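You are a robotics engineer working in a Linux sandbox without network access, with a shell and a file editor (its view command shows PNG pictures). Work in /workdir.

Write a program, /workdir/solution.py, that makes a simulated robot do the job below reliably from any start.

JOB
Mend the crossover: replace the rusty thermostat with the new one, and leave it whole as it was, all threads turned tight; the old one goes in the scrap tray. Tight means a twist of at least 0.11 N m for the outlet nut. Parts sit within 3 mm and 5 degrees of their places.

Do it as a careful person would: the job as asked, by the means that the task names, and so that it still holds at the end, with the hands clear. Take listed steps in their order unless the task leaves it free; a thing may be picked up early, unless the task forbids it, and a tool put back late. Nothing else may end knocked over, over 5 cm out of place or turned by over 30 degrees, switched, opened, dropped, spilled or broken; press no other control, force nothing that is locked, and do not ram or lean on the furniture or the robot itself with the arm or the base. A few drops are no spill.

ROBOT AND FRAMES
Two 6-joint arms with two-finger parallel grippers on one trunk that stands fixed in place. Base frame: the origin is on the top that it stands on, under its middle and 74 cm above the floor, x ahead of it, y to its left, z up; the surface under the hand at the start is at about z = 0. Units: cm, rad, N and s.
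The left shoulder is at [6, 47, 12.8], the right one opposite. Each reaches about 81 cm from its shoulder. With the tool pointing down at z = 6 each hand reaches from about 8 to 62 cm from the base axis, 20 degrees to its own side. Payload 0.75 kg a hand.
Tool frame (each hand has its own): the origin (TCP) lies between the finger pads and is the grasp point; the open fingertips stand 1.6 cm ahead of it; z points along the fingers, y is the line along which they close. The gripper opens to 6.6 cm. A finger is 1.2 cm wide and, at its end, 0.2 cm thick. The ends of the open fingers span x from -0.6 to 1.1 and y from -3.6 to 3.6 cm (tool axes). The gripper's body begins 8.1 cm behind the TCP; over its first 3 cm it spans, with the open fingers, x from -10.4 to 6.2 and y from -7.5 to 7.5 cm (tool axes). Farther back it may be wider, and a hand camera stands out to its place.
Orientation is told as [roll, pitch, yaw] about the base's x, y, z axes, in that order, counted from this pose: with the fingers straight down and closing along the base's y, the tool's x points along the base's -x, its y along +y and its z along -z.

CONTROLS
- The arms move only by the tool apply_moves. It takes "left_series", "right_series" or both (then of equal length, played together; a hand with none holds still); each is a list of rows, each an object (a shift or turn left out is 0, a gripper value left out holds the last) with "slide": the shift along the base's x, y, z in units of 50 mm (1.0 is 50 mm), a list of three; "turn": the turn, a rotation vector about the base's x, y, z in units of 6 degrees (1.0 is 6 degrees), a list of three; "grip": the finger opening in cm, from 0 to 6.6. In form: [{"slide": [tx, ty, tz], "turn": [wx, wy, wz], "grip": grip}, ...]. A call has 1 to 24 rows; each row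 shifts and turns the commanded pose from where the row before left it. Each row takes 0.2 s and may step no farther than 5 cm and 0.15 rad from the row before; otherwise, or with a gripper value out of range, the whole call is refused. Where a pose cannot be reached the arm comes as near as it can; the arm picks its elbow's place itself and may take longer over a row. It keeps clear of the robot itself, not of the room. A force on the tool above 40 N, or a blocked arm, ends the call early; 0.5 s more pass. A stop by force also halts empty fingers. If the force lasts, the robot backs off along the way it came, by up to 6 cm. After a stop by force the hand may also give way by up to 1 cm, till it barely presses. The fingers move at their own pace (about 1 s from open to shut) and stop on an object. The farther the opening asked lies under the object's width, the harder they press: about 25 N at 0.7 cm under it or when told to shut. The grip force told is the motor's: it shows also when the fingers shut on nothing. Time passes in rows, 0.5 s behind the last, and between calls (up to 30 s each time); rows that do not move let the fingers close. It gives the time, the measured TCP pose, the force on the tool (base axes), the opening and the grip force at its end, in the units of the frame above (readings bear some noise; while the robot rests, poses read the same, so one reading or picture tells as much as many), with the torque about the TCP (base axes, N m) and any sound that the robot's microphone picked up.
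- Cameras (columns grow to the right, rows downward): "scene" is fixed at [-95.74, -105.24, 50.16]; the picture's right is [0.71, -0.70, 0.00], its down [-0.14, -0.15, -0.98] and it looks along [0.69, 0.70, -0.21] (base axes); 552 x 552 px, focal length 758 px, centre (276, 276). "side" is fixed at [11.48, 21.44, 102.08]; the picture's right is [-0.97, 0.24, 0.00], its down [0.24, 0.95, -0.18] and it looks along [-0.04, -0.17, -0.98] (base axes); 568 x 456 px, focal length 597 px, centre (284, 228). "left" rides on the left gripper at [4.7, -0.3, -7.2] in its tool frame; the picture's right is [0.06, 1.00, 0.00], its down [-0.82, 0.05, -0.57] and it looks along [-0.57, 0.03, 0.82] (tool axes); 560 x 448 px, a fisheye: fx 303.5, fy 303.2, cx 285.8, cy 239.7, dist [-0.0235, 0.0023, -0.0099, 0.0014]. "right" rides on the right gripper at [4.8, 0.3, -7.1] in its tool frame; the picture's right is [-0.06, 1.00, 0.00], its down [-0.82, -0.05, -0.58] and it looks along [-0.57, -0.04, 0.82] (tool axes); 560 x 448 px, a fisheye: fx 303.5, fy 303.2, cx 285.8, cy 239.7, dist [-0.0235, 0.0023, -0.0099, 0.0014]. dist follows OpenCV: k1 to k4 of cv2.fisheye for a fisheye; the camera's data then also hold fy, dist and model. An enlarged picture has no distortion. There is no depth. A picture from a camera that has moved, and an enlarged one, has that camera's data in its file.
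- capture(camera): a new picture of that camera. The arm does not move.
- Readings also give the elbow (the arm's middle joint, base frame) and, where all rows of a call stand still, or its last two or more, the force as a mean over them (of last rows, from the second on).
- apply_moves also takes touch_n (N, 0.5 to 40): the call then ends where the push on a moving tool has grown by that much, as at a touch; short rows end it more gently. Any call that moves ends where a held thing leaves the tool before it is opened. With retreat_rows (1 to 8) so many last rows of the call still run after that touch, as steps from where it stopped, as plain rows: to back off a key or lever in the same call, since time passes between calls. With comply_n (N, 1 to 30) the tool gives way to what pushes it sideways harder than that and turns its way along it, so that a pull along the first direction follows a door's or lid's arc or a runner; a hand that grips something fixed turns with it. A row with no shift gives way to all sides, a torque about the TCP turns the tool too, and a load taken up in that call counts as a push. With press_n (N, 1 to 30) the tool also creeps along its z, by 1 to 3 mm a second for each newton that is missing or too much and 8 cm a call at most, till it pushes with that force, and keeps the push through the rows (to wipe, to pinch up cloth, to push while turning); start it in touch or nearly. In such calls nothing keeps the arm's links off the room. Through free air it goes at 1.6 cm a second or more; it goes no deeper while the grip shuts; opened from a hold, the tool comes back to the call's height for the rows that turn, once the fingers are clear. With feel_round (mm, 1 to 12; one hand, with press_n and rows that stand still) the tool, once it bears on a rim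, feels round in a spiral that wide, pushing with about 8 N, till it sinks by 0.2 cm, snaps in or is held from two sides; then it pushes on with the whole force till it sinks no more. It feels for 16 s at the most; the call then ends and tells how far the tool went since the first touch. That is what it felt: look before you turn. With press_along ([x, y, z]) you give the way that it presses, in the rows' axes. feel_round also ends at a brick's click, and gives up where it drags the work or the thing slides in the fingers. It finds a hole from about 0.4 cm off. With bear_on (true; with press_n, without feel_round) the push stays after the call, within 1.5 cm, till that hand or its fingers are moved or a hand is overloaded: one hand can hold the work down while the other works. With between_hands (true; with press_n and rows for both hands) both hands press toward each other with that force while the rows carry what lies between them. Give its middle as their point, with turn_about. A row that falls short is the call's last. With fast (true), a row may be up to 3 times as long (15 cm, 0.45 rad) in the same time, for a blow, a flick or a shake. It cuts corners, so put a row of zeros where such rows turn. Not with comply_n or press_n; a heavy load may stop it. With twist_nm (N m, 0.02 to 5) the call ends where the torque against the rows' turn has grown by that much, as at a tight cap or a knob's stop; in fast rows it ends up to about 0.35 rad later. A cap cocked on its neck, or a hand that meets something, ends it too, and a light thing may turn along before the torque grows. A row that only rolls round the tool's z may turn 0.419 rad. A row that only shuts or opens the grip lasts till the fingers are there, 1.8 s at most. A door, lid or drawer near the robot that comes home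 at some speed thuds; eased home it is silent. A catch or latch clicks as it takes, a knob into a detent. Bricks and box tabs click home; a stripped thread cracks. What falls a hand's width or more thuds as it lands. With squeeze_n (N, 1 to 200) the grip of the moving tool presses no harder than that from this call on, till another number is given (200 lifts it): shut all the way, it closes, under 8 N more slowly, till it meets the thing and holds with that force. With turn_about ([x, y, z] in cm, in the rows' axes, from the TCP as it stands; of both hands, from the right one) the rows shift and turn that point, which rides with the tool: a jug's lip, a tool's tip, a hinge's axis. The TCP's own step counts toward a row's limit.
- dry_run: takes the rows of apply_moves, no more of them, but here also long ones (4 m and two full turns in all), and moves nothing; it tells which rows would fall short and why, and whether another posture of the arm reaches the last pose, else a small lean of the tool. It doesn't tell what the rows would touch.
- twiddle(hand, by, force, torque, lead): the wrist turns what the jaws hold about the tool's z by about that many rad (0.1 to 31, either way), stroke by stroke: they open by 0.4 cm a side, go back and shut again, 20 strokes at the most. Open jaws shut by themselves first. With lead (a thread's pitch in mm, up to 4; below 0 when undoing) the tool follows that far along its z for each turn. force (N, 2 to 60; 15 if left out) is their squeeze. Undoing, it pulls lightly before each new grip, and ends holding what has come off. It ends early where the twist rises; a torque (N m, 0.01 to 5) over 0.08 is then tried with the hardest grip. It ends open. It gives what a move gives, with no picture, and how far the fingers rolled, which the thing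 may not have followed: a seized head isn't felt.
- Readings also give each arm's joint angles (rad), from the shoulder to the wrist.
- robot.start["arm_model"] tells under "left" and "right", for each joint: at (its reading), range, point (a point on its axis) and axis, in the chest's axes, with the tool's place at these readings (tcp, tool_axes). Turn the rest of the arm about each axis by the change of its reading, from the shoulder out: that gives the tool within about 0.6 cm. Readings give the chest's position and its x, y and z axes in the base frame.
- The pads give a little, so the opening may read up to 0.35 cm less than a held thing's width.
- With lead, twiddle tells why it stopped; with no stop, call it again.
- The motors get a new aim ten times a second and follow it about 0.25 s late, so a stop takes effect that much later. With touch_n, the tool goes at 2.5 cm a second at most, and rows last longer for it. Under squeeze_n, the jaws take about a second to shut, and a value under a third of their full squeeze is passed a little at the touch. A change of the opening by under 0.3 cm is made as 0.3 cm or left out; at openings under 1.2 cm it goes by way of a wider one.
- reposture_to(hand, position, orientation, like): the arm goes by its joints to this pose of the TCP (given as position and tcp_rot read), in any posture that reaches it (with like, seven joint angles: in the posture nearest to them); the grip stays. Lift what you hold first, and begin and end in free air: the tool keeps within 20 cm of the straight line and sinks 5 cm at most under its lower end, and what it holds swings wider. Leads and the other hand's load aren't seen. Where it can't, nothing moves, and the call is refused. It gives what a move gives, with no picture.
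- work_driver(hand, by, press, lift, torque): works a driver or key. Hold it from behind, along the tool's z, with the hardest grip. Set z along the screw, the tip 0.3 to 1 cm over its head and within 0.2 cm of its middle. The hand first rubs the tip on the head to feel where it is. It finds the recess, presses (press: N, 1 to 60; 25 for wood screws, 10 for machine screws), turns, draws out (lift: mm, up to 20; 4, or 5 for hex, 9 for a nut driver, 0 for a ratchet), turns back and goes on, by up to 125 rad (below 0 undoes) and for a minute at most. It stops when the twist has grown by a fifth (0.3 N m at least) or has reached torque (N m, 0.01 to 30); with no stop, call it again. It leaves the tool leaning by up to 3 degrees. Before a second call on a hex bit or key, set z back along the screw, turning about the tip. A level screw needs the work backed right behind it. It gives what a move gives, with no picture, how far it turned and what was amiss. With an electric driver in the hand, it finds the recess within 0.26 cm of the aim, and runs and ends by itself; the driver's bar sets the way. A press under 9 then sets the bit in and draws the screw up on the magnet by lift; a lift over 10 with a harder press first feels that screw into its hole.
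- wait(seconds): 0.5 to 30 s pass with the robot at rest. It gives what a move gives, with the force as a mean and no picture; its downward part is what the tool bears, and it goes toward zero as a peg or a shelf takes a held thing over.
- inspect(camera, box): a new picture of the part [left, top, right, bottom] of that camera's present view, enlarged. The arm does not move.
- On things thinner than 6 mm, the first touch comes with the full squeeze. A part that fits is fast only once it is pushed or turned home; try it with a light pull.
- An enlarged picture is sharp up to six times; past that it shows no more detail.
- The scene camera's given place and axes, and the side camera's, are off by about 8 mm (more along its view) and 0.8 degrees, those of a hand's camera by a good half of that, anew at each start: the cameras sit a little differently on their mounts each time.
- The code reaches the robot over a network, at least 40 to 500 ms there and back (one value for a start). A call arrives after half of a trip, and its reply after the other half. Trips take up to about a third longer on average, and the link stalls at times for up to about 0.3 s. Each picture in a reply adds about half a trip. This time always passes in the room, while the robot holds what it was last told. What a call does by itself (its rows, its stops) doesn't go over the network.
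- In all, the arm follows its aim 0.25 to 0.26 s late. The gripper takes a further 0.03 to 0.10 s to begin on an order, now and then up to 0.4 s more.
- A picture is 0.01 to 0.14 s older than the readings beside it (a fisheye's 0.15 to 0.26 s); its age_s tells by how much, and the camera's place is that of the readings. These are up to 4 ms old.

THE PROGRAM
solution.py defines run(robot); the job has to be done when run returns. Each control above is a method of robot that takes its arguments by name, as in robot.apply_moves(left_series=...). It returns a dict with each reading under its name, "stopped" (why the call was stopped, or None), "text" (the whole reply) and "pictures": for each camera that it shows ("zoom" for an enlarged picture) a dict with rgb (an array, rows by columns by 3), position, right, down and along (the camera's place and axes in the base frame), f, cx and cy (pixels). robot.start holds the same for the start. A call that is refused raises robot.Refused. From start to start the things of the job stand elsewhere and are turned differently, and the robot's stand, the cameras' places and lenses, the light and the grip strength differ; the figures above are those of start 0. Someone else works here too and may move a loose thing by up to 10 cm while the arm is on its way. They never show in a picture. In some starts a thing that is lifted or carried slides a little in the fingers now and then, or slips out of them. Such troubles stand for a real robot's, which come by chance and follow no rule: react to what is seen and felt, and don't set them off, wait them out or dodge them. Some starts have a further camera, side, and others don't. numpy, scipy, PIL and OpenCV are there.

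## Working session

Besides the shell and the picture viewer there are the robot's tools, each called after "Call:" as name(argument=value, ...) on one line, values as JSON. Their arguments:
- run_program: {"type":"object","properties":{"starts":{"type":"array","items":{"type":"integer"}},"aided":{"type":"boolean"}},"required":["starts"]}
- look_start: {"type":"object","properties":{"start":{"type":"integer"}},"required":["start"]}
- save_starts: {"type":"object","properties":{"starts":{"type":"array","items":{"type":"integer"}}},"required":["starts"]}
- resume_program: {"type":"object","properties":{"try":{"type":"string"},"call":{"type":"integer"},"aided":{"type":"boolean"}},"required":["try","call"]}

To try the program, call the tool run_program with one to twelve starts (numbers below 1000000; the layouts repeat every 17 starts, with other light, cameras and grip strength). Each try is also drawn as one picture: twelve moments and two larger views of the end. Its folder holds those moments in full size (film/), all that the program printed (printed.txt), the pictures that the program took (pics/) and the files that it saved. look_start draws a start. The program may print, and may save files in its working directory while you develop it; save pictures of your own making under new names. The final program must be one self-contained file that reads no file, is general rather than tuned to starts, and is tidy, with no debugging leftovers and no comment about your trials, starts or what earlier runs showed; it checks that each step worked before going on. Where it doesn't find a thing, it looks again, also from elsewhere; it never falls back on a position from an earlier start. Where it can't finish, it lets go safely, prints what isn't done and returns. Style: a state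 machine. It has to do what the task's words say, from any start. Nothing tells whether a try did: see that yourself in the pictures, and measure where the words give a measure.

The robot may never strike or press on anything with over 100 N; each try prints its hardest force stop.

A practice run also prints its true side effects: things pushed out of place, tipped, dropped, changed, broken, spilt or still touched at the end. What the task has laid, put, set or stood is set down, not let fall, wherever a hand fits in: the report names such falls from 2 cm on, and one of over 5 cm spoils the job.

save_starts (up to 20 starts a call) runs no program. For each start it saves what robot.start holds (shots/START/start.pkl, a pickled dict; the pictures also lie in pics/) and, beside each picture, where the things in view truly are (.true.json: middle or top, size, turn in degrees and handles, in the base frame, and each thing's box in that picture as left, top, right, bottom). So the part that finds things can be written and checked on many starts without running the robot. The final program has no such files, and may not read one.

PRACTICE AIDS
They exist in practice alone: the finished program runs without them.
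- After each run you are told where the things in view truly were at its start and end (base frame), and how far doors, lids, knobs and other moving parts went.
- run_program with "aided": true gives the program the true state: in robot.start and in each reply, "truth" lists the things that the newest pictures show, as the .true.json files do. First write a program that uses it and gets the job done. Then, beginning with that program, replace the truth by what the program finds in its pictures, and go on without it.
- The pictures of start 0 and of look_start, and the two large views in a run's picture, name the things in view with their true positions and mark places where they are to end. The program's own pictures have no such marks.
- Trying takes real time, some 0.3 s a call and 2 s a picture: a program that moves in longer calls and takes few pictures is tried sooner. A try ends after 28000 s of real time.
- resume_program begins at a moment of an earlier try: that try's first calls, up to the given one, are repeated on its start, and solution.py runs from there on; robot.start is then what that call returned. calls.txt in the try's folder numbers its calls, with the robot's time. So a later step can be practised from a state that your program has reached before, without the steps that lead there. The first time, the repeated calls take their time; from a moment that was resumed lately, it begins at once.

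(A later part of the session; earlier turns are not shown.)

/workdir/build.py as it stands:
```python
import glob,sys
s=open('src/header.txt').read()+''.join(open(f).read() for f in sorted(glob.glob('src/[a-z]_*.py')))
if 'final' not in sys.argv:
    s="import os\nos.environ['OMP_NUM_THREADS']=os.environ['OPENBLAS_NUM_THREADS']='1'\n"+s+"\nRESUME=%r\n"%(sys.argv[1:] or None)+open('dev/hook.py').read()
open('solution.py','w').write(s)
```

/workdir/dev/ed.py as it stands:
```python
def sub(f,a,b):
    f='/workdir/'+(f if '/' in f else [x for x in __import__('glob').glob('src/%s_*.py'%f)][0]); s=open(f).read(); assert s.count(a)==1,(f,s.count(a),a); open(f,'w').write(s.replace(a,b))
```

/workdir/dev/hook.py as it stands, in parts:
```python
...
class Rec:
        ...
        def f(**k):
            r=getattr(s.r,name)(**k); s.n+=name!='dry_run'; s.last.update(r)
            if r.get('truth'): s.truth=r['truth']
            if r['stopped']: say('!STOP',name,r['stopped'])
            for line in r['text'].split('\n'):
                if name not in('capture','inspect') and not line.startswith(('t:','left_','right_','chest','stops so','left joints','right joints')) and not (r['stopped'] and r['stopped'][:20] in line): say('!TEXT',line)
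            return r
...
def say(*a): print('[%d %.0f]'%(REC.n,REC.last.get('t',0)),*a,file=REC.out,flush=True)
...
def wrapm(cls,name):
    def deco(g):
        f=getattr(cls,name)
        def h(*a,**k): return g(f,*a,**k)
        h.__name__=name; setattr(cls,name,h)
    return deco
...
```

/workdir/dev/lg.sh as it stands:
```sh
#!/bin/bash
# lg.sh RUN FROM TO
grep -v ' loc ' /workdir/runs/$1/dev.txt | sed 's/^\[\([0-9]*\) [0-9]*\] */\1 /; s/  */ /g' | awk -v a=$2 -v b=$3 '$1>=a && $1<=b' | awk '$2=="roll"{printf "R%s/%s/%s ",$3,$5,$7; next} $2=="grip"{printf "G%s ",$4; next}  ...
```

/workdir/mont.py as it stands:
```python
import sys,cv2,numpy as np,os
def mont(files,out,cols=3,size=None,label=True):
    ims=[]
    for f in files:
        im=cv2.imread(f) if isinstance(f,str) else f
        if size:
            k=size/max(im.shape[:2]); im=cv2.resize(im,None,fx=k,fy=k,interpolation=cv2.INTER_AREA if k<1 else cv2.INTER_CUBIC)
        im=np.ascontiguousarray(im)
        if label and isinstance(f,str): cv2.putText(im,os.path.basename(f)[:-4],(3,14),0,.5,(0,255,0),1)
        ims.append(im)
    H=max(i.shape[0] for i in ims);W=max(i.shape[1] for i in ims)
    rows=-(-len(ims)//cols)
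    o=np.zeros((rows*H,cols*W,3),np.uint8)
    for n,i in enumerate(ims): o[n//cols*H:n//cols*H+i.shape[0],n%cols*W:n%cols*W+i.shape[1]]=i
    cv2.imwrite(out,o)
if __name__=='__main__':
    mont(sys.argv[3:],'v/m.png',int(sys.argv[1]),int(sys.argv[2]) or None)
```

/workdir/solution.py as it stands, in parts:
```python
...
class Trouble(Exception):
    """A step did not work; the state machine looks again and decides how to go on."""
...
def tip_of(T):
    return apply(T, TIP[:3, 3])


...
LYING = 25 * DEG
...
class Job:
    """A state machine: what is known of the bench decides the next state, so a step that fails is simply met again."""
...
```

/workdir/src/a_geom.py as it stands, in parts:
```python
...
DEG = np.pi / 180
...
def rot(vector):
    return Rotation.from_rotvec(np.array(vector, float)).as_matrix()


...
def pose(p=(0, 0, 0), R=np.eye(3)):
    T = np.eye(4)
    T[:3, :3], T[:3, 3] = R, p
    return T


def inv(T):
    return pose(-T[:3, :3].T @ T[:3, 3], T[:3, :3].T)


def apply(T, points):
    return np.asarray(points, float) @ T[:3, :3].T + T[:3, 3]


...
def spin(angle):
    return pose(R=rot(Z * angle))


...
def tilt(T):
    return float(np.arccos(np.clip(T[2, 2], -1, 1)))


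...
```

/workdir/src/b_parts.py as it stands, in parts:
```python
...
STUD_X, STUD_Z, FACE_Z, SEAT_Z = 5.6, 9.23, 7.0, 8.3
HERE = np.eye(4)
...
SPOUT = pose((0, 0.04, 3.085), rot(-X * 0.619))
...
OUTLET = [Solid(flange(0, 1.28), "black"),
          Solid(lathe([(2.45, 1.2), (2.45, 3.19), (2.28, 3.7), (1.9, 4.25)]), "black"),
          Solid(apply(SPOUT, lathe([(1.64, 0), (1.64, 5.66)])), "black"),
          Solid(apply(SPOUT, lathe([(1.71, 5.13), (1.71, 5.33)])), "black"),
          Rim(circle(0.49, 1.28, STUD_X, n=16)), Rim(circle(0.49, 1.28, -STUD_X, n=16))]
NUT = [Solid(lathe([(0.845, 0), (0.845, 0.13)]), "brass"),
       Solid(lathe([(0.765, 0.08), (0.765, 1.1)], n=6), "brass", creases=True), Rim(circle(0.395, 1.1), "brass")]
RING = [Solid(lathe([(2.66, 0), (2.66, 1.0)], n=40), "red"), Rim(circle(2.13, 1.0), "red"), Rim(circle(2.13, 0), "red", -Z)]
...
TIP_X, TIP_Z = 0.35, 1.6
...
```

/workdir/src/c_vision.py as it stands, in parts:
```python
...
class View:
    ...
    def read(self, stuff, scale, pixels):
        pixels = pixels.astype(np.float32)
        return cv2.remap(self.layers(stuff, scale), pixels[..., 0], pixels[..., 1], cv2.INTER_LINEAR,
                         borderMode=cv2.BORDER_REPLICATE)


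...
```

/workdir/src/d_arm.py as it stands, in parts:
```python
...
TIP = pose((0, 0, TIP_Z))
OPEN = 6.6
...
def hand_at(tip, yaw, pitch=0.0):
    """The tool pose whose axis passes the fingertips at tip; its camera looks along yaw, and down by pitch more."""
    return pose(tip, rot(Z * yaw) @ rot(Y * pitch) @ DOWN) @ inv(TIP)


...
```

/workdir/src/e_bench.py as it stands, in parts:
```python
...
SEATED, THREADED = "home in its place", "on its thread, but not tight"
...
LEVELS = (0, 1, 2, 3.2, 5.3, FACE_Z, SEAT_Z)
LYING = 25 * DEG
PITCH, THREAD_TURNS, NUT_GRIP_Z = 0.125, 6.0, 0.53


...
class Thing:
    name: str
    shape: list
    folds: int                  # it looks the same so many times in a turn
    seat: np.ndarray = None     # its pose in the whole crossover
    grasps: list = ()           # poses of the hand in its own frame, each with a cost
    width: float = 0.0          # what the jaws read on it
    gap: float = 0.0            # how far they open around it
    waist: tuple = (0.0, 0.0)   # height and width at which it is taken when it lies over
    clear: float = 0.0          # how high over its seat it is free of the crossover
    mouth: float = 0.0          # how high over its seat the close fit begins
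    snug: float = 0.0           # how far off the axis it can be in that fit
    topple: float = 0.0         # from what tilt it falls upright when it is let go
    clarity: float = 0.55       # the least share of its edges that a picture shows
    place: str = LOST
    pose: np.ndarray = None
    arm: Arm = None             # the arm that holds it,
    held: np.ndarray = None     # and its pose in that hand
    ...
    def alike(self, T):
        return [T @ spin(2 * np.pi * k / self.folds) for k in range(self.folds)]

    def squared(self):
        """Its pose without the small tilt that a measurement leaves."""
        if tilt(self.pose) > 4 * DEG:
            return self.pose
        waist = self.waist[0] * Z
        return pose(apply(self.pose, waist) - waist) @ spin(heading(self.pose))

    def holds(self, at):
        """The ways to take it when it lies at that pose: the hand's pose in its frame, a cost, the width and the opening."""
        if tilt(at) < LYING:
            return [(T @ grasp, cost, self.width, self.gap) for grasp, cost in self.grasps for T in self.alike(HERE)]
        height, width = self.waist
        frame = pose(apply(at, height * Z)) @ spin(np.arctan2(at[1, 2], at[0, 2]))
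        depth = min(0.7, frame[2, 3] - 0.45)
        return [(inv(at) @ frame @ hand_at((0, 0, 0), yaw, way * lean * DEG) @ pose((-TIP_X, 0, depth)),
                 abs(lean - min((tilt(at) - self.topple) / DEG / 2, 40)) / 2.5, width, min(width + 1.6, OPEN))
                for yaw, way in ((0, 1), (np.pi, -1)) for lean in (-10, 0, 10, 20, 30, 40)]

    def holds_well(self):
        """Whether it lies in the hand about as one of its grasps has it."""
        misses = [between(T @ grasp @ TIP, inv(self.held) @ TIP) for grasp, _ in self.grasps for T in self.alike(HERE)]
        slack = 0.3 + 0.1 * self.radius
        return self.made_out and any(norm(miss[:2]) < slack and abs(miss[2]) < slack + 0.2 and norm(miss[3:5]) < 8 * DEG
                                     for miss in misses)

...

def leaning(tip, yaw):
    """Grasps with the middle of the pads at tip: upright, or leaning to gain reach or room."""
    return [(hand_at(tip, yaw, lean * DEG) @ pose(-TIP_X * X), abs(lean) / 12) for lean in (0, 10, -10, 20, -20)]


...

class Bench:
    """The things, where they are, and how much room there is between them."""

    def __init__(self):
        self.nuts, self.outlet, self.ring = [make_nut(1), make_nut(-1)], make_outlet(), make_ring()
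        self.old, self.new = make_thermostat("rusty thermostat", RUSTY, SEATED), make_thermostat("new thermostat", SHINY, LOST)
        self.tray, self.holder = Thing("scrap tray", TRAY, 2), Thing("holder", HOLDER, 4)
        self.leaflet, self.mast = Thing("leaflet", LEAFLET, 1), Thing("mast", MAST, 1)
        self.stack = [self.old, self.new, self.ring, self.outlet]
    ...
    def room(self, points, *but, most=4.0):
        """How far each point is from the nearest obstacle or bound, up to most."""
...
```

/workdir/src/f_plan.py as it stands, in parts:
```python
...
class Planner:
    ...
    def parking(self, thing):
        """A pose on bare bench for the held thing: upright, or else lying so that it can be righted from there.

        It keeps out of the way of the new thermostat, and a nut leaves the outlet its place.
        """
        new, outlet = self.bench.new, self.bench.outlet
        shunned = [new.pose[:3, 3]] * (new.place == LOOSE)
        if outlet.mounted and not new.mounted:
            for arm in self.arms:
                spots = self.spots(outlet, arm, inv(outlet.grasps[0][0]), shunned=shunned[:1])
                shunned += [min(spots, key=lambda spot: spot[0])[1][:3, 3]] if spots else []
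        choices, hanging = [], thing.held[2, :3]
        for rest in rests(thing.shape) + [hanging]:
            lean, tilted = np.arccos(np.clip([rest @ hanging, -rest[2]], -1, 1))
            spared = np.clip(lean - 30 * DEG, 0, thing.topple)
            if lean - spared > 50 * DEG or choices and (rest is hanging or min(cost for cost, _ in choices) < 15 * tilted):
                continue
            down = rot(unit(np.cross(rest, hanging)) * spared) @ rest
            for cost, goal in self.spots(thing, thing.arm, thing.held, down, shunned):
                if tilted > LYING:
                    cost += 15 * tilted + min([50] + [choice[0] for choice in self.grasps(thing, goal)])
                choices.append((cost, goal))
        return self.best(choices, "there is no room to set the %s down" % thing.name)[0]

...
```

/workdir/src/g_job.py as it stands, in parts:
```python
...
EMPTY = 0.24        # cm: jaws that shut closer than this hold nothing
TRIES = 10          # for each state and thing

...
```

View /workdir/v/m.png

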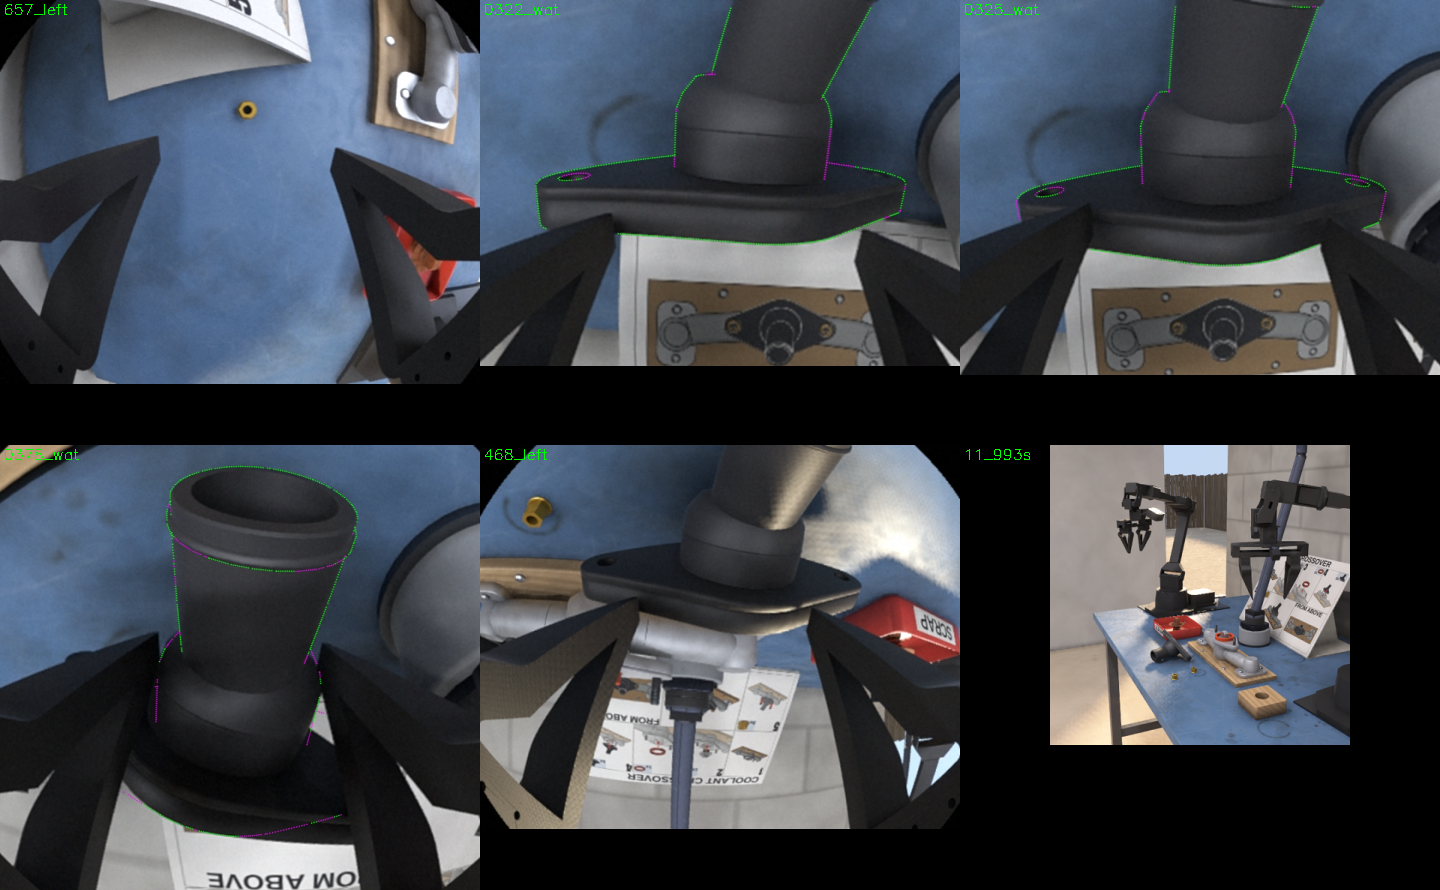

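```bash
cd /workdir && python3 - <<'E'
exec(open('dev/ed.py').read())
import re
s=open('src/e_bench.py').read()
a=s.index('def leaning('); b=s.index('class Bench:')
s=s[:a]+'''def leaning(tip, yaw, usable=20):
    """Grasps with the middle of the pads at tip: upright, or leaning to gain reach or room. Past usable they are awkward."""
    return [(hand_at(tip, yaw, lean * DEG) @ pose(-TIP_X * X), abs(lean) / 12 + AWKWARD * (abs(lean) > usable))
            for lean in (0, 10, -10, 20, -20, 35, -35)]


def make_nut(side):
    seat = pose((side * STUD_X, 0, SEAT_Z)) @ spin(30 * DEG)
    by_its_flats = [(hand_at(NUT_GRIP_Z * Z, 0), 0)] + leaning(0.6 * Z, 0, usable=0)[1:]
    return Thing("outlet nut", NUT, 6, seat, by_its_flats, width=1.2, gap=2.4, waist=0.65, handle=(pose(0.65 * Z), 1.45),
                 clear=0.95, mouth=1.05, snug=0.16, topple=35 * DEG, clarity=0.6, nearer=0.985, place=SEATED, pose=seat)


def make_outlet():
    seat = pose(FACE_Z * Z)
    by_its_dome = leaning(1.9 * Z, 90 * DEG)
    return Thing("water outlet", OUTLET, 1, seat, by_its_dome, width=4.88, gap=OPEN, waist=2.6, handle=(SPOUT @ pose(3.4 * Z), 3.3),
                 clear=2.25, mouth=2.25, snug=0.2, topple=28 * DEG, clarity=0.5, place=SEATED, pose=seat)


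def make_ring():
    seat = pose(6.85 * Z)
    by_its_wall = [(spin(turn * DEG) @ grasp, cost + 3 * (turn > 0)) for turn in (0, 45, 90, 135) for yaw in (0, np.pi)
                   for grasp, cost in leaning((0, 2.4, 0.5), yaw)]
    return Thing("seal ring", RING, 2, seat, by_its_wall, width=0.48, gap=1.25, waist=0.5, handle=(pose(0.5 * Z), 5.2),
                 clear=2.2, mouth=0.15, snug=0.1, topple=45 * DEG, place=SEATED, pose=seat)


def make_thermostat(name, shape, place):
    seat = pose(4.2 * Z)
    by_its_bridge = [(pose(3.45 * Z, rot(X * cant * DEG)) @ grasp, cost + abs(cant) / 3) for cant in (0, 14, -14)
                     for grasp, cost in leaning(0 * Z, 0)]
    return Thing(name, shape, 2, seat, by_its_bridge, width=1.2, gap=2.6, waist=2.57, handle=(pose(2.57 * Z), 5.3),
                 clear=2.8, mouth=0.3, snug=0.12, topple=6 * DEG, clarity=0.43, place=place, pose=seat if place == SEATED else None)


'''+s[b:]
s=s.replace('waist[0]','waist')
open('src/e_bench.py','w').write(s)
sub('e','''    waist: tuple = (0.0, 0.0)   # height and width at which it is taken when it lies over
''','''    waist: float = 0.0          # the height of its middle
    handle: tuple = ()          # the round part by which it is taken when it lies over: the pose of its axis, its width
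''')
sub('e','''LYING = 25 * DEG
''','''LYING = 25 * DEG
AWKWARD = 8    # the cost of a grasp that only serves to fetch a thing out of a corner
''')
sub('e','''        height, width = self.waist
        frame = pose(apply(at, height * Z)) @ spin(np.arctan2(at[1, 2], at[0, 2]))
''','''        axis, width = at @ self.handle[0], self.handle[1]
        frame = pose(axis[:3, 3]) @ spin(np.arctan2(axis[1, 2], axis[0, 2]))
''')
sub('e','abs(lean - min((tilt(at) - self.topple) / DEG / 2, 40)) / 2.5','abs(lean - min((tilt(at) - self.topple) / DEG / 2, 50)) / 2.5')
sub('e','for lean in (-10, 0, 10, 20, 30, 40)]','for lean in range(-10, 51, 10)]')
sub('e','''for grasp, _ in self.grasps for T in self.alike(HERE)]''','''
                  for grasp, cost in self.grasps if cost < AWKWARD for T in self.alike(HERE)]''')
sub('e','inv(self.held) @ TIP) \n','inv(self.held) @ TIP)\n')
sub('f','lean - spared > 50 * DEG','lean - spared > 70 * DEG')
sub('g','TRIES = 10  ','TRIES = 15  ')
E
sed -n '/^def rests/,/^def laid/p;/^def laid/,$p' src/a_geom.py | head -50; python3 build.py 038_start167 316
```

```text
def rests(shape):
    """The ways, in its own frame, that can point down when a part lies still; its foot comes first."""
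    hull = ConvexHull(corners(shape))
    middle = np.average([solid.middle for solid in solids(shape)], 0, [ConvexHull(solid.points).volume for solid in solids(shape)])
    ways, heights = hull.equations[:, :3], -hull.equations @ np.r_[middle, 1]
    found = [-Z]
    for k in np.argsort(heights):
        if heights[k] < heights[ways @ ways[k] > np.cos(14 * DEG)].min() + 0.02 and max(found @ ways[k]) < np.cos(40 * DEG):
            leaning = unit(ways[k] + 0.2 * np.cross(ways[k], unit(box((-1, 0, 1), (-1, 0, 1), (-1, 1)))))
            if ((hull.points - middle) @ leaning.T).max(0).min() > heights[k] - 0.02:
                found.append(ways[k])
    return found


def laid(shape, T, down):
def laid(shape, T, down):
    """The part tipped from the pose T till that way points down, and laid on the bench at the origin."""
    R = Rotation.align_vectors(-Z, T[:3, :3] @ down)[0].as_matrix() @ T[:3, :3]
    return pose(-Z * (corners(shape) @ R[2]).min(), R)
```

Call:
resume_program(try="038_start167", call=316, aided=true)

```text
start 167: the program ran to its end; ended at 1404 s after 360 calls; force stops 1, the hardest at 40 N; side effects: none; picture: runs/039_start167/film.png
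truly, at the start (base frame, cm): new thermostat middle [30.1, 19.2, 2.0], turned -130.0 degrees; water outlet middle [16.6, 8.4, 10.9], turned 83.0 degrees; outlet nut middle [16.5, 2.8, 8.4], turned 83.0 degrees; outlet nut middle [17.8, 13.9, 8.4], turned 83.0 degrees; scrap top [17.2, -20.8, 0.0], turned 83.0 degrees; thermostat holder middle [24.7, 34.7, 1.2], turned 83.0 degrees; scrap tray middle [17.2, -20.8, 1.3], turned 83.0 degrees
truly, at the end (base frame, cm): new thermostat middle [17.1, 8.3, 6.2], turned -97.0 degrees; water outlet middle [16.5, 8.5, 10.9], turned 83.0 degrees; outlet nut middle [16.5, 2.8, 8.4], turned -47.0 degrees; outlet nut middle [17.8, 13.9, 8.4], turned 133.0 degrees; rusty thermostat middle [17.4, -20.6, 2.4], turned 85.0 degrees; scrap top [17.2, -20.8, 0.0], turned 83.0 degrees; thermostat holder middle [24.7, 34.7, 1.2], turned 83.0 degrees; scrap tray middle [17.2, -20.8, 1.3], turned 83.0 degrees
fit: the nut has not caught its thread
Done: the new thermostat is in, both nuts are tight, the old one is in the scrap tray.
```

```bash
cd /workdir && dev/lg.sh 039_start167 316 362 150; grep -h -A1 'sink 1\.[0-9]' runs/03[89]*/dev.txt | grep -B1 'sink 0.45' | grep -v '^--' | sed 's/^\[\([0-9]*\) [0-9]*\] *sink//; s/  */ /g; s/\[ /[/g' | paste - - | cut -c1-150; python3 build.py 038_start155 512
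```

```text
316 # take water outlet 1 cpu 1
322 see water loose [ 2.42 17.85 4.01] y-19 t126 m0.81 l1.06 | T (2.0 14.1 -6.1) y-19 t125
325 see water loose [ 2.31 17.86 4.02] y-19 t126 m0.83 l1.08 | T (2.0 14.1 -6.1) y-19 t125
a1 G3.2 330 see water held [ 2.35 17.81 6.14] y-20 t125 m0.73 l0.87 H[-5.9 0.58 -0.65] | T (1.9 14.1 -3.9) y-19 t125
330 # park water outlet 1 cpu 2
333 see water held [ -7.76 -15.14 8.45] y70 t127 m0.76 l0.92 H[-5.91 0.62 -0.62] | T (-4.1 -15.4 -2.1) y70 t126
338 see water held [ 25. -17.01 8.42] y-110 t126 m0.78 l1.00 H[-5.9 0.62 -0.57] | T (21.2 -16.7 -2.2) y-110 t126
342 sink 0.45 [ 0.02 0.02 -0.07] F [-5 8 -2] [-5 6 6]
346 see water loose [ 25.03 -17.33 4.18] y-109 t126 m0.80 l0.98 | T (21.3 -16.8 -6.1) y-108 t125
346 # take water outlet 2 cpu 23
348 see water loose [ 25.07 -17.28 4.02] y-109 t126 m0.76 l0.93 | T (21.3 -16.8 -6.1) y-108 t125
351 see water loose [ 25.07 -17.28 3.99] y-109 t126 m0.73 l0.90 | T (21.3 -16.8 -6.1) y-108 t125
a0 G3.2 355 see water held [ 24.96 -17.42 5.98] y-109 t125 m0.68 l0.78 H[-5.1 0.57 2.4 ] | T (21.2 -16.8 -4.1) y-109 t125
355 # park water outlet 2 cpu 24
359 see water held [ 20.03 -17.91 6.06] y17 t[ 1.9 -26.9] m0.75 l0.76 H[-5.17 0.64 2.42] | T (19.8 -19.3 3.5) y18 t28
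 1.04 [0.04 -0.13 -0.83] F [0 -1 -3] [1 2 5]	 0.45 [0. 0. 0.] F [1 2 5] [-2 -5 3]
 1.13 [0.02 -0.04 -0.96] F [2 -4 1] [-4 10 -3]	 0.45 [0.02 -0. 0.07] F [-4 10 -3] [-1 5 0]
 1.09 [0. 0.13 -0.75] F [1 -8 1] [-1 7 0]	 0.45 [-0. 0. 0.] F [-1 7 0] [2 -6 8]
 1.28 [-0.14 0.06 -1.09] F [-1 -4 -3] [0 -5 1]	 0.45 [-0. 0. -0.] F [0 -5 1] [-1 -8 2]
 1.13 [0.11 -0.04 -1.05] F [3 4 -1] [-2 -6 -1]	 0.45 [0.05 0. -0.08] F [-2 -6 -1] [-2 -8 3]
 1.29 [-0.05 0.1 -1.06] F [-1 0 -2] [-1 2 -1]	 0.45 [-0.03 -0.01 -0.05] F [-1 2 -1] [-1 5 3]
 1.20 [0.18 0.08 -1.01] F [1 -2 -1] [0 1 5]	 0.45 [0.04 -0.01 0. ] F [0 1 5] [-2 -7 2]
 1.13 [-0.15 0.01 -1.03] F [0 -1 -2] [-1 8 -4]	 0.45 [0. 0. 0.] F [-1 8 -4] [2 -6 6]
 1.26 [0.19 0.04 -1.12] F [0 -2 -2] [0 -1 3]	 0.45 [-0.03 -0.03 -0. ] F [0 -1 3] [-3 -5 3]
 1.09 [0.18 0.04 -0.98] F [-1 -4 -1] [-2 -4 1]	 0.45 [0. -0.02 -0.01] F [-2 -4 1] [-3 -10 2]
 1.08 [0.15 0.04 -0.89] F [0 -1 -1] [-1 -5 3]	 0.45 [0.04 -0.01 0.05] F [-1 -5 3] [-1 -5 6]
 1.25 [-0.06 -0.04 -1.17] F [2 -6 2] [-1 2 2]	 0.45 [-0.02 0.06 0. ] F [-1 2 2] [-2 9 2]
 1.11 [0.03 0.11 -0.92] F [1 1 -2] [-3 4 0]	 0.45 [-0. 0. 0.03] F [-3 4 0] [-1 1 8]
 1.06 [0.06 0.04 -0.81] F [0 -1 0] [0 2 2]	 0.45 [0.02 0.05 0.01] F [0 2 2] [-3 13 -3]
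```

Call:
resume_program(try="038_start155", call=512, aided=true)

```text
start 155: the program ran to its end; ended at 1406 s after 202 calls; force stops 0; side effects: none; picture: runs/040_start155/film.png
truly, at the start (base frame, cm): new thermostat middle [18.8, -18.9, 1.4], turned 95.0 degrees; water outlet middle [20.2, -0.5, 10.4], turned -88.0 degrees; outlet nut middle [19.4, 5.0, 7.9], turned -88.0 degrees; outlet nut middle [19.9, -6.2, 7.9], turned -88.0 degrees; scrap top [15.1, 28.3, -0.6], turned -88.0 degrees; thermostat leaflet middle [47.6, -6.6, 12.3], turned -75.0 degrees; scrap tray middle [15.1, 28.3, 0.7], turned -88.0 degrees; thermostat holder middle [16.2, -27.7, 0.6], turned -88.0 degrees
truly, at the end (base frame, cm): new thermostat middle [19.6, -0.6, 5.6], turned 90.0 degrees; water outlet middle [20.3, -0.5, 10.4], turned -88.0 degrees; outlet nut middle [19.4, 5.0, 7.9], turned 80.0 degrees; outlet nut middle [19.9, -6.2, 7.9], turned -96.0 degrees; rusty thermostat middle [15.2, 28.2, 1.8], turned -86.0 degrees; scrap top [15.1, 28.3, -0.6], turned -88.0 degrees; scrap tray middle [15.1, 28.3, 0.7], turned -88.0 degrees; thermostat holder middle [16.2, -27.7, 0.6], turned -88.0 degrees; thermostat leaflet middle [47.6, -6.6, 12.3], turned -75.0 degrees
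Done: the new thermostat is in, both nuts are tight, the old one is in the scrap tray.
```

```bash
cd /workdir && cat > dev/stress.py <<'E'
# ---- dev stress: random drops, no screwing home
RNG=np.random.default_rng(); DROP={'n':0,'in':None}
@wrapm(Job,'lift')
def _(f,job,arm,thing):
    DROP[thing]=DROP.get(thing,0)
    DROP['in']=int(RNG.integers(6,42)) if DROP['n']<6 and DROP[thing]<2 and RNG.random()<0.45 and tilt(thing.pose)<LYING else None
    DROP[thing]+=DROP['in'] is not None
    f(job,arm,thing)
@wrapm(Arm,'send')
def _(f,a,aims,grip=None,**k):
    if grip is not None: DROP['in']=None
    if DROP['in'] is None or not a.shut: return f(a,aims,grip,**k)
    if len(aims)<DROP['in']:
        DROP['in']-=len(aims); return f(a,aims,grip,**k)
    n,DROP['in']=DROP['in'],None; DROP['n']+=1
    f(a,aims[:n]); f(a,[a.aim],min(a.width+0.8,6.6)); f(a,[a.aim],0); a.anchored=False
    say('!DROPPED at',tip_of(a.pose)); raise Trouble('test drop')
def screw(job,nut): nut.place=SEATED
def check(job,_): job.checked=True
Job.screw,Job.check=screw,check
_print=print
def print(*a,**k):
    if 'file' in k or 'one' in str(a[0])[:9]: _print(*a,**k)
E
cat > build.py <<'E'
import glob,sys
s=open('src/header.txt').read()+''.join(open(f).read() for f in sorted(glob.glob('src/[a-z]_*.py')))
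args=[a for a in sys.argv[1:] if a!='stress']
if 'final' not in sys.argv:
    s="import os\nos.environ['OMP_NUM_THREADS']=os.environ['OPENBLAS_NUM_THREADS']='1'\n"+s+"\nRESUME=%r\n"%(args or None)+open('dev/hook.py').read()
    if 'stress' in sys.argv: s+=open('dev/stress.py').read()
open('solution.py','w').write(s)
E
cat > dev/tr.sh <<'E'
#!/bin/bash
# tr.sh RUN [FROM TO]: troubles and finds
grep 'TROUBLE\|DROPPED\| find \|END' /workdir/runs/$1/dev.txt | grep -v 'test drop\|find leaf\|find scrap\|find holde' | sed 's/^\[\([0-9]*\) [0-9]*\] */\1 /; s/  */ /g; s/!TROUBLE Trouble//; s/(the readings.*one.)//; s/; the commanded.*one.)//; s/the force on the tool passed its limit at//; s/array//g' | tr -d "'" | awk -v a=${2:-0} -v b=${3:-99999} '$1>=a && $1<=b' | cut -c1-130
E
chmod +x dev/tr.sh; dev/tr.sh 038_start152; python3 build.py stress
```

```text
26 find new t True [ 19.67 -13.83 3.58] y152 t145 24s | T (27.1 -9.3 -2.1) y174 t60
253 (stopped in row 9 (right hand): the held thing left the tool [take, lift, move, follow, send]
266 find seal True [-0.12 -0.27 7. ] y87 t[ 2.7 -5. ] 2s 
313 (no hand can get at the new thermostat) [take, grasp, best]
324 find new t True [ 25.91 -10.54 0.58] y-7 t58 9s | T (27.1 -9.3 -2.1) y174 t60
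811 # END cpu 109
```

Call:
run_program(starts=[157,158,159,160,161], aided=true)

```text
start 157: the program ran to its end; ended at 1595 s after 575 calls; force stops 0; side effects: ts old was dropped, not set down; picture: runs/041_start157/film.png
truly, at the start (base frame, cm): new thermostat middle [17.9, -17.6, 2.1], turned -25.0 degrees; water outlet middle [16.5, 0.4, 11.0], turned -76.0 degrees; outlet nut middle [14.7, 5.7, 8.5], turned -76.0 degrees; outlet nut middle [17.3, -5.2, 8.5], turned -76.0 degrees; scrap top [5.8, 27.6, 0.1], turned -76.0 degrees; thermostat leaflet middle [43.0, 17.8, 12.9], turned -69.0 degrees; thermostat holder middle [17.9, -27.0, 1.3], turned -76.0 degrees; scrap tray middle [5.8, 27.6, 1.4], turned -76.0 degrees
truly, at the end (base frame, cm): new thermostat middle [15.9, 0.2, 6.3], turned 102.0 degrees; water outlet middle [16.5, 0.5, 11.0], turned -76.0 degrees; outlet nut middle [25.4, 16.9, 0.2], turned 135.0 degrees; outlet nut middle [38.9, -1.5, 0.4], turned -126.0 degrees; rusty thermostat middle [6.1, 28.4, 2.5], turned -119.0 degrees; scrap top [5.8, 27.6, 0.1], turned -76.0 degrees; thermostat holder middle [17.9, -27.0, 1.3], turned -76.0 degrees; thermostat leaflet middle [43.0, 17.8, 12.9], turned -69.0 degrees; scrap tray middle [5.8, 27.6, 1.4], turned -76.0 degrees
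Not done: the outlet nut is still on the bench; the outlet nut is still on the bench.

start 158: the program ran to its end; ended at 1325 s after 640 calls; force stops 1, the hardest at 46 N; side effects: none; picture: runs/041_start158/film.png
truly, at the start (base frame, cm): new thermostat middle [13.9, -21.6, 1.9], turned -154.0 degrees; water outlet middle [20.7, -4.7, 10.8], turned -97.0 degrees; outlet nut middle [20.8, 0.9, 8.3], turned -97.0 degrees; outlet nut middle [19.4, -10.2, 8.3], turned -97.0 degrees; scrap top [20.2, 24.6, -0.1], turned -97.0 degrees; thermostat leaflet middle [40.3, -17.1, 12.7], turned -107.0 degrees; thermostat holder middle [12.3, -30.9, 1.1], turned -97.0 degrees; scrap tray middle [20.2, 24.6, 1.2], turned -97.0 degrees
truly, at the end (base frame, cm): new thermostat middle [20.1, -4.7, 6.1], turned -96.0 degrees; water outlet middle [20.7, -4.8, 10.8], turned -97.0 degrees; outlet nut middle [20.8, 0.9, 9.0], turned 142.0 degrees; outlet nut middle [19.4, -10.2, 9.0], turned 82.0 degrees; rusty thermostat middle [20.3, 24.5, 2.3], turned 84.0 degrees; scrap top [20.2, 24.5, -0.1], turned -97.0 degrees; scrap tray middle [20.2, 24.5, 1.2], turned -97.0 degrees; thermostat holder middle [12.3, -30.9, 1.1], turned -97.0 degrees; thermostat leaflet middle [40.4, -17.1, 12.7], turned -107.0 degrees
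Done: the new thermostat is in, both nuts are tight, the old one is in the scrap tray.

start 159: the program ran to its end; ended at 1076 s after 387 calls; force stops 0; side effects: none; picture: runs/041_start159/film.png
truly, at the start (base frame, cm): new thermostat middle [20.0, 23.8, 2.2], turned -155.0 degrees; water outlet middle [12.7, 4.5, 11.2], turned 85.0 degrees; outlet nut middle [12.8, -1.2, 8.7], turned 85.0 degrees; outlet nut middle [13.7, 10.0, 8.7], turned 85.0 degrees; scrap top [14.3, -24.8, 0.2], turned 85.0 degrees; thermostat holder middle [20.0, 30.9, 1.4], turned 85.0 degrees; scrap tray middle [14.3, -24.8, 1.5], turned 85.0 degrees
truly, at the end (base frame, cm): new thermostat middle [20.0, 23.8, 2.2], turned -155.0 degrees; water outlet middle [12.7, 4.5, 11.2], turned 85.0 degrees; outlet nut middle [13.8, 0.8, 8.7], turned 62.0 degrees; outlet nut middle [13.7, 10.0, 8.7], turned 85.0 degrees; scrap top [14.3, -24.8, 0.2], turned 85.0 degrees; thermostat holder middle [20.0, 30.9, 1.4], turned 85.0 degrees; scrap tray middle [14.3, -24.8, 1.5], turned 85.0 degrees
Not done: the rusty thermostat is still home in its place; the new thermostat is still on the bench; the outlet nut is still elsewhere on top of the crossover.

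start 160: the program ran to its end; ended at 1229 s after 567 calls; force stops 0; side effects: none; picture: runs/041_start160/film.png
truly, at the start (base frame, cm): new thermostat middle [27.7, -18.8, 1.8], turned 71.0 degrees; water outlet middle [17.9, -5.3, 10.9], turned -95.0 degrees; outlet nut middle [17.8, 0.3, 8.4], turned -95.0 degrees; outlet nut middle [16.9, -10.8, 8.4], turned -95.0 degrees; scrap top [16.3, 24.0, -0.1], turned -95.0 degrees; thermostat leaflet middle [45.0, -9.4, 12.8], turned -104.0 degrees; thermostat holder middle [10.7, -31.8, 1.1], turned -95.0 degrees; scrap tray middle [16.3, 24.0, 1.2], turned -95.0 degrees
truly, at the end (base frame, cm): new thermostat middle [17.4, -5.2, 6.1], turned -94.0 degrees; water outlet middle [18.0, -5.2, 11.0], turned -95.0 degrees; outlet nut middle [17.8, 0.3, 9.0], turned 84.0 degrees; outlet nut middle [16.9, -10.8, 9.0], turned 84.0 degrees; rusty thermostat middle [16.3, 23.9, 2.3], turned -94.0 degrees; scrap top [16.3, 23.9, -0.1], turned -95.0 degrees; thermostat holder middle [10.7, -31.8, 1.1], turned -95.0 degrees; scrap tray middle [16.3, 23.9, 1.2], turned -95.0 degrees; thermostat leaflet middle [45.0, -9.4, 12.8], turned -104.0 degrees
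Done: the new thermostat is in, both nuts are tight, the old one is in the scrap tray.

start 161: the simulator could not run this start; take another
```

```bash
cd /workdir; for r in 157 159; do echo == $r; dev/tr.sh 041_start$r | head -26; done; for r in 158 160; do echo == $r; dev/tr.sh 041_start$r; done
```

```text
== 157
26 find new t True [17.81 -2.31 -0.04] y51 t[-0.1 0.3] 12s | T (17.8 -2.5 -0.0) y51 t0
179 !DROPPED at [10.2 13.52 9.68]
192 find outle True [ 6.69 21.55 0.75] y-63 t101 3s | T (7.2 21.8 -0.5) y-50 t102
208 !DROPPED at [ 9.22 -14.72 13.06]
219 find water True [ 6.04 -19. 0.13] y-64 t[-0.3 0.3] 13s | T (6.4 -18.8 -0.0) y-65 t0
237 !DROPPED at [-4.91 11.94 5. ]
250 find seal True [-4.25 13.97 0.49] y-150 t[ 8.1 -4.9] 4s 
266 !DROPPED at [ 0.12 -0.16 14.4 ]
276 find rusty True [-0.01 -0.04 4.73] y-2 t[0.5 0.3] 2s | T (-0.0 0.0 4.2) y-1 t0
295 !DROPPED at [-29.39 -3.66 15.42]
305 find rusty True [-29.73 -3.08 0.48] y137 t[ 0.7 -0.5] 13s | T (-29.7 -2.8 0.4) y-43 t0
355 !DROPPED at [0.5 2.45 9.73]
367 find seal True [ 0.29 -0.07 7.14] y90 t[ 2.6 -5.8] 2s 
422 (no hand can get at the outlet nut) [take, grasp, best]
432 find outle True [ 6.84 21.63 0.47] y-43 t90 3s | T (7.2 21.8 -0.5) y-50 t102
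432 (no hand can get at the outlet nut) [take, grasp, best]
442 find outle True [ 6.72 21.59 0.63] y155 t101 3s | T (7.2 21.8 -0.5) y-50 t102
442 (no hand can get at the outlet nut) [take, grasp, best]
452 find outle True [ 6.73 21.58 0.69] y-63 t101 3s | T (7.2 21.8 -0.5) y-50 t102
452 (no hand can get at the outlet nut) [take, grasp, best]
462 find outle True [ 6.74 21.58 0.62] y-63 t102 3s | T (7.2 21.8 -0.5) y-50 t102
462 (no hand can get at the outlet nut) [take, grasp, best]
472 find outle True [ 7.38 22.35 0.57] y156 t79 5s | T (7.2 21.8 -0.5) y-50 t102
480 find outle True [ 6.73 22.01 0.73] y-59 t98 2s | T (7.2 21.8 -0.5) y-50 t102
480 (the outlet nut is not where it was) [take, close_in, confirm]
480 (no hand can get at the outlet nut) [take, grasp, best]
== 159
26 find new t True [20.08 -5.12 0.26] y116 t[-0.5 0.2] 12s | T (19.9 -5.0 0.0) y120 t0
113 !DROPPED at [-5.34 -0.07 12.26]
126 find outle True [-3.57 -0.84 9.1 ] y2 t[-2.4 -0.2] 9s | T (-3.5 -0.9 8.3) y-23 t180
134 (the outlet nut is not where it was) [take, close_in, confirm]
145 find outle True [-3.56 -0.84 9.38] y39 t[-1.1 -5. ] 9s | T (-3.5 -0.9 8.3) y-23 t180
150 (the outlet nut is not where it was) [take, close_in, confirm]
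161 find outle True [-3.56 -0.83 9.38] y50 t[-0.6 -5.5] 9s | T (-3.5 -0.9 8.3) y-23 t180
169 (the outlet nut is not where it was) [take, close_in, confirm]
179 find outle True [-3.57 -0.85 9.36] y56 t[0.1 3.6] 10s | T (-3.5 -0.9 8.3) y-23 t180
187 (the outlet nut is not where it was) [take, close_in, confirm]
197 find outle True [-3.58 -0.83 9.35] y4 t[-0.1 4.3] 9s | T (-3.5 -0.9 8.3) y-23 t180
203 (the outlet nut is not where it was) [take, close_in, confirm]
213 find outle True [-3.57 -0.83 9.29] y41 t[-0.5 -5.6] 9s | T (-3.5 -0.9 8.3) y-23 t180
221 (the outlet nut is not where it was) [take, close_in, confirm]
231 find outle True [-3.57 -0.83 9.32] y6 t[ 1. -6.2] 10s | T (-3.5 -0.9 8.3) y-23 t180
239 (the outlet nut is not where it was) [take, close_in, confirm]
249 find outle True [-3.59 -0.82 9.37] y1 t[-0.2 -5.4] 8s | T (-3.5 -0.9 8.3) y-23 t180
255 (the outlet nut is not where it was) [take, close_in, confirm]
265 find outle True [-3.57 -0.85 9.33] y2 t[-0.1 4.3] 9s | T (-3.5 -0.9 8.3) y-23 t180
273 (the outlet nut is not where it was) [take, close_in, confirm]
283 find outle True [-3.57 -0.84 9.33] y70 t[0.5 3.7] 9s | T (-3.5 -0.9 8.3) y-23 t180
291 (the outlet nut is not where it was) [take, close_in, confirm]
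301 find outle True [-3.58 -0.83 9.33] y75 t[-0.9 -4.9] 9s | T (-3.5 -0.9 8.3) y-23 t180
306 (the outlet nut is not where it was) [take, close_in, confirm]
316 find outle True [-3.57 -0.83 9.32] y56 t[-1.4 4.6] 9s | T (-3.5 -0.9 8.3) y-23 t180
325 (the outlet nut is not where it was) [take, close_in, confirm]
== 158
28 find new t True [17.53 -4.11 0.07] y124 t[0.4 0.7] 12s | T (17.6 -4.1 0.0) y-57 t0
190 !DROPPED at [ 5.67 0.13 12.3 ]
201 find outle True [ 5.63 -0. 8.75] y90 t[-0.9 0.6] 10s | T (5.6 -0.0 9.0) y-120 t0
211 (stopped in row 7 (right hand):  46 N  [unscrew, turn, roll, send]
225 (stopped in row 5 (right hand): the held thing left the tool [unscrew, turn, roll, send]
295 !DROPPED at [ 10.82 -16.16 4.92]
306 find seal True [ 10.33 -18. 0.11] y-1 t[ 0.3 -1.5] 3s 
326 !DROPPED at [-3.24 1.51 16.59]
339 find rusty True [-3.63 1.44 6.95] y-1 t[0.3 0.2] 17s | T (-3.7 1.5 7.0) y0 t0
354 !DROPPED at [-7.22 2.02 16.24]
365 find rusty True [-6.05 13.51 3.37] y141 t135 10s | T (-7.2 12.0 -1.5) y-40 t134
455 !DROPPED at [ 3.72 -0.98 15.96]
465 find new t True [ 4.04 -0.75 4.02] y175 t128 12s | T (4.0 -1.1 7.0) y-12 t0
465 (no hand can get at the new thermostat) [take, grasp, best]
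470 find new t True [ 3.95 -1.09 6.96] y167 t[-0. 0.3] 30s | T (4.0 -1.1 7.0) y-12 t0
509 !DROPPED at [ 10.22 -15.51 14.87]
522 find seal True [ 9.86 -16.64 0.04] y38 t[ 1.6 -13.3] 3s 
640 # END cpu 182
== 160
26 find new t True [12.73 9.41 0.95] y-11 t59 13s | T (12.6 11.5 -2.1) y166 t60
173 !DROPPED at [ 4.47 3.26 19.38]
183 find outle True [ 7.14 9.06 -0.34] y96 t[-0.6 0.5] 5s | T (7.0 9.0 0.0) y-157 t0
248 !DROPPED at [ 0.5 0.11 11.5 ]
261 find rusty True [-0.44 -0.4 4.31] y-3 t[3.7 3. ] 3s | T (-0.3 -0.3 4.1) y0 t5
351 !DROPPED at [-6.66 -6.52 13.86]
362 find seal True [-3.68 -9.91 0.35] y157 t[-0.8 10.8] 3s 
498 !DROPPED at [-12.57 13.13 8.71]
510 find outle True [-12.63 13.03 -0.69] y84 t[-1. 0.5] 3s | T (-12.7 13.0 0.0) y1 t0
526 !DROPPED at [-10.77 10.32 14.57]
536 find outle True [-10.91 10.38 -0.59] y-1 t[0.7 1.7] 4s | T (-11.0 10.2 0.0) y26 t0
567 # END cpu 106
```

```bash
cd /workdir && dev/lg.sh 041_start158 201 240 200 | grep -v TROUBLE; dev/lg.sh 041_start159 126 150 160; ls runs/041_start159/o | awk -F_ '$1>=126 && $1<=150' | tr '\n' ' '; ls runs/041_start157/pics | tail -4 | tr '\n' ' '; grep 'find leaf' runs/041_start157/dev.txt; python3 mont.py 3 448 runs/041_start159/o/0134_out.jpg $(ls runs/041_start157/pics/*.png | tail -2)
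```

```text
201 find outle True [ 5.63 -0. 8.75] y90 t[-0.9 0.6] 10s | T (5.6 -0.0 9.0) y-120 t0
201 # unscrew outlet nut 2 cpu 43
205 see outle askew [5.61 0.03 8.8 ] y89 t[-0.7 0.8] m0.87 l1.12 | T (5.6 -0.0 9.0) y-120 t0
207 see outle askew [5.59 0.04 8.84] y90 t[-0.2 0.3] m0.88 l1.07 | T (5.6 -0.0 9.0) y-120 t0
a0 G1.19 211 !STOP apply_moves stopped in row 7 (right hand): the force on the tool passed its limit at 46 N (the readings are from after the stop); the commanded pose is now the measured one
211 # recover right 1 cpu 44
214 # unscrew outlet nut 3 cpu 44
219 see outle askew [5.62 0.02 8.85] y87 t[-1.2 1. ] m0.83 l1.10 | T (5.6 -0.0 9.0) y-121 t0
221 see outle askew [5.61 0.03 8.88] y88 t[-0.1 0.5] m0.86 l1.08 | T (5.6 -0.0 9.0) y-121 t0
a1 G1.19 225 !STOP apply_moves stopped in row 5 (right hand): the held thing left the tool; the commanded pose is now the measured one
225 # recover right 1 cpu 45
228 # unscrew outlet nut 4 cpu 45
233 see outle askew [ 5.57 -0.01 8.89] y101 t[-0.5 0.9] m0.90 l1.11 | T (5.6 -0.0 9.0) y-108 t0
235 see outle askew [ 5.56 -0. 8.91] y102 t[0.1 0.7] m0.85 l1.06 | T (5.6 -0.0 9.0) y-108 t0
a1 G1.19 R240/1.19/0.56 240 sink -0.80 [-0.13 0.05 0.59] F [-2 0 2] [ 0 2 -2]
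126 find outle True [-3.57 -0.84 9.1 ] y2 t[-2.4 -0.2] 9s | T (-3.5 -0.9 8.3) y-23 t180
126 # take outlet nut 1 cpu 36
132 see outle astray [-3.55 -0.85 9.09] y-7 t[-15.4 -0.1] m0.61 l1.23 | T (-3.5 -0.9 8.3) y-23 t180
134 ! UNSEEN outle astray [-3.74 -0.68 8.85] y2 t[-16.8 -1.2] m0.44 l0.89 | T (-3.5 -0.9 8.3) y-23 t180
134 !TROUBLE Trouble('the outlet nut is not where it was') ['take', 'close_in', 'confirm']
134 # search outlet nut 1 cpu 40
145 find outle True [-3.56 -0.84 9.38] y39 t[-1.1 -5. ] 9s | T (-3.5 -0.9 8.3) y-23 t180
145 # take outlet nut 2 cpu 50
150 ! UNSEEN outle astray [-3.58 -0.88 9.18] y40 t[-13.4 -9.2] m0.60 l1.17 | T (-3.5 -0.9 8.3) y-23 t180
150 !TROUBLE Trouble('the outlet nut is not where it was') ['take', 'close_in', 'confirm']
150 # search outlet nut 1 cpu 54
0132_out.jpg 0134_out.jpg 0150_out.jpg 626_right.json 626_right.png 631_right.json 631_right.png [26 62]    find leafl True [-11.09  30.8    1.36] y7 t[ 0.1 -1.1] 4s | T (-10.5 30.4 -0.0) y7 t0
```

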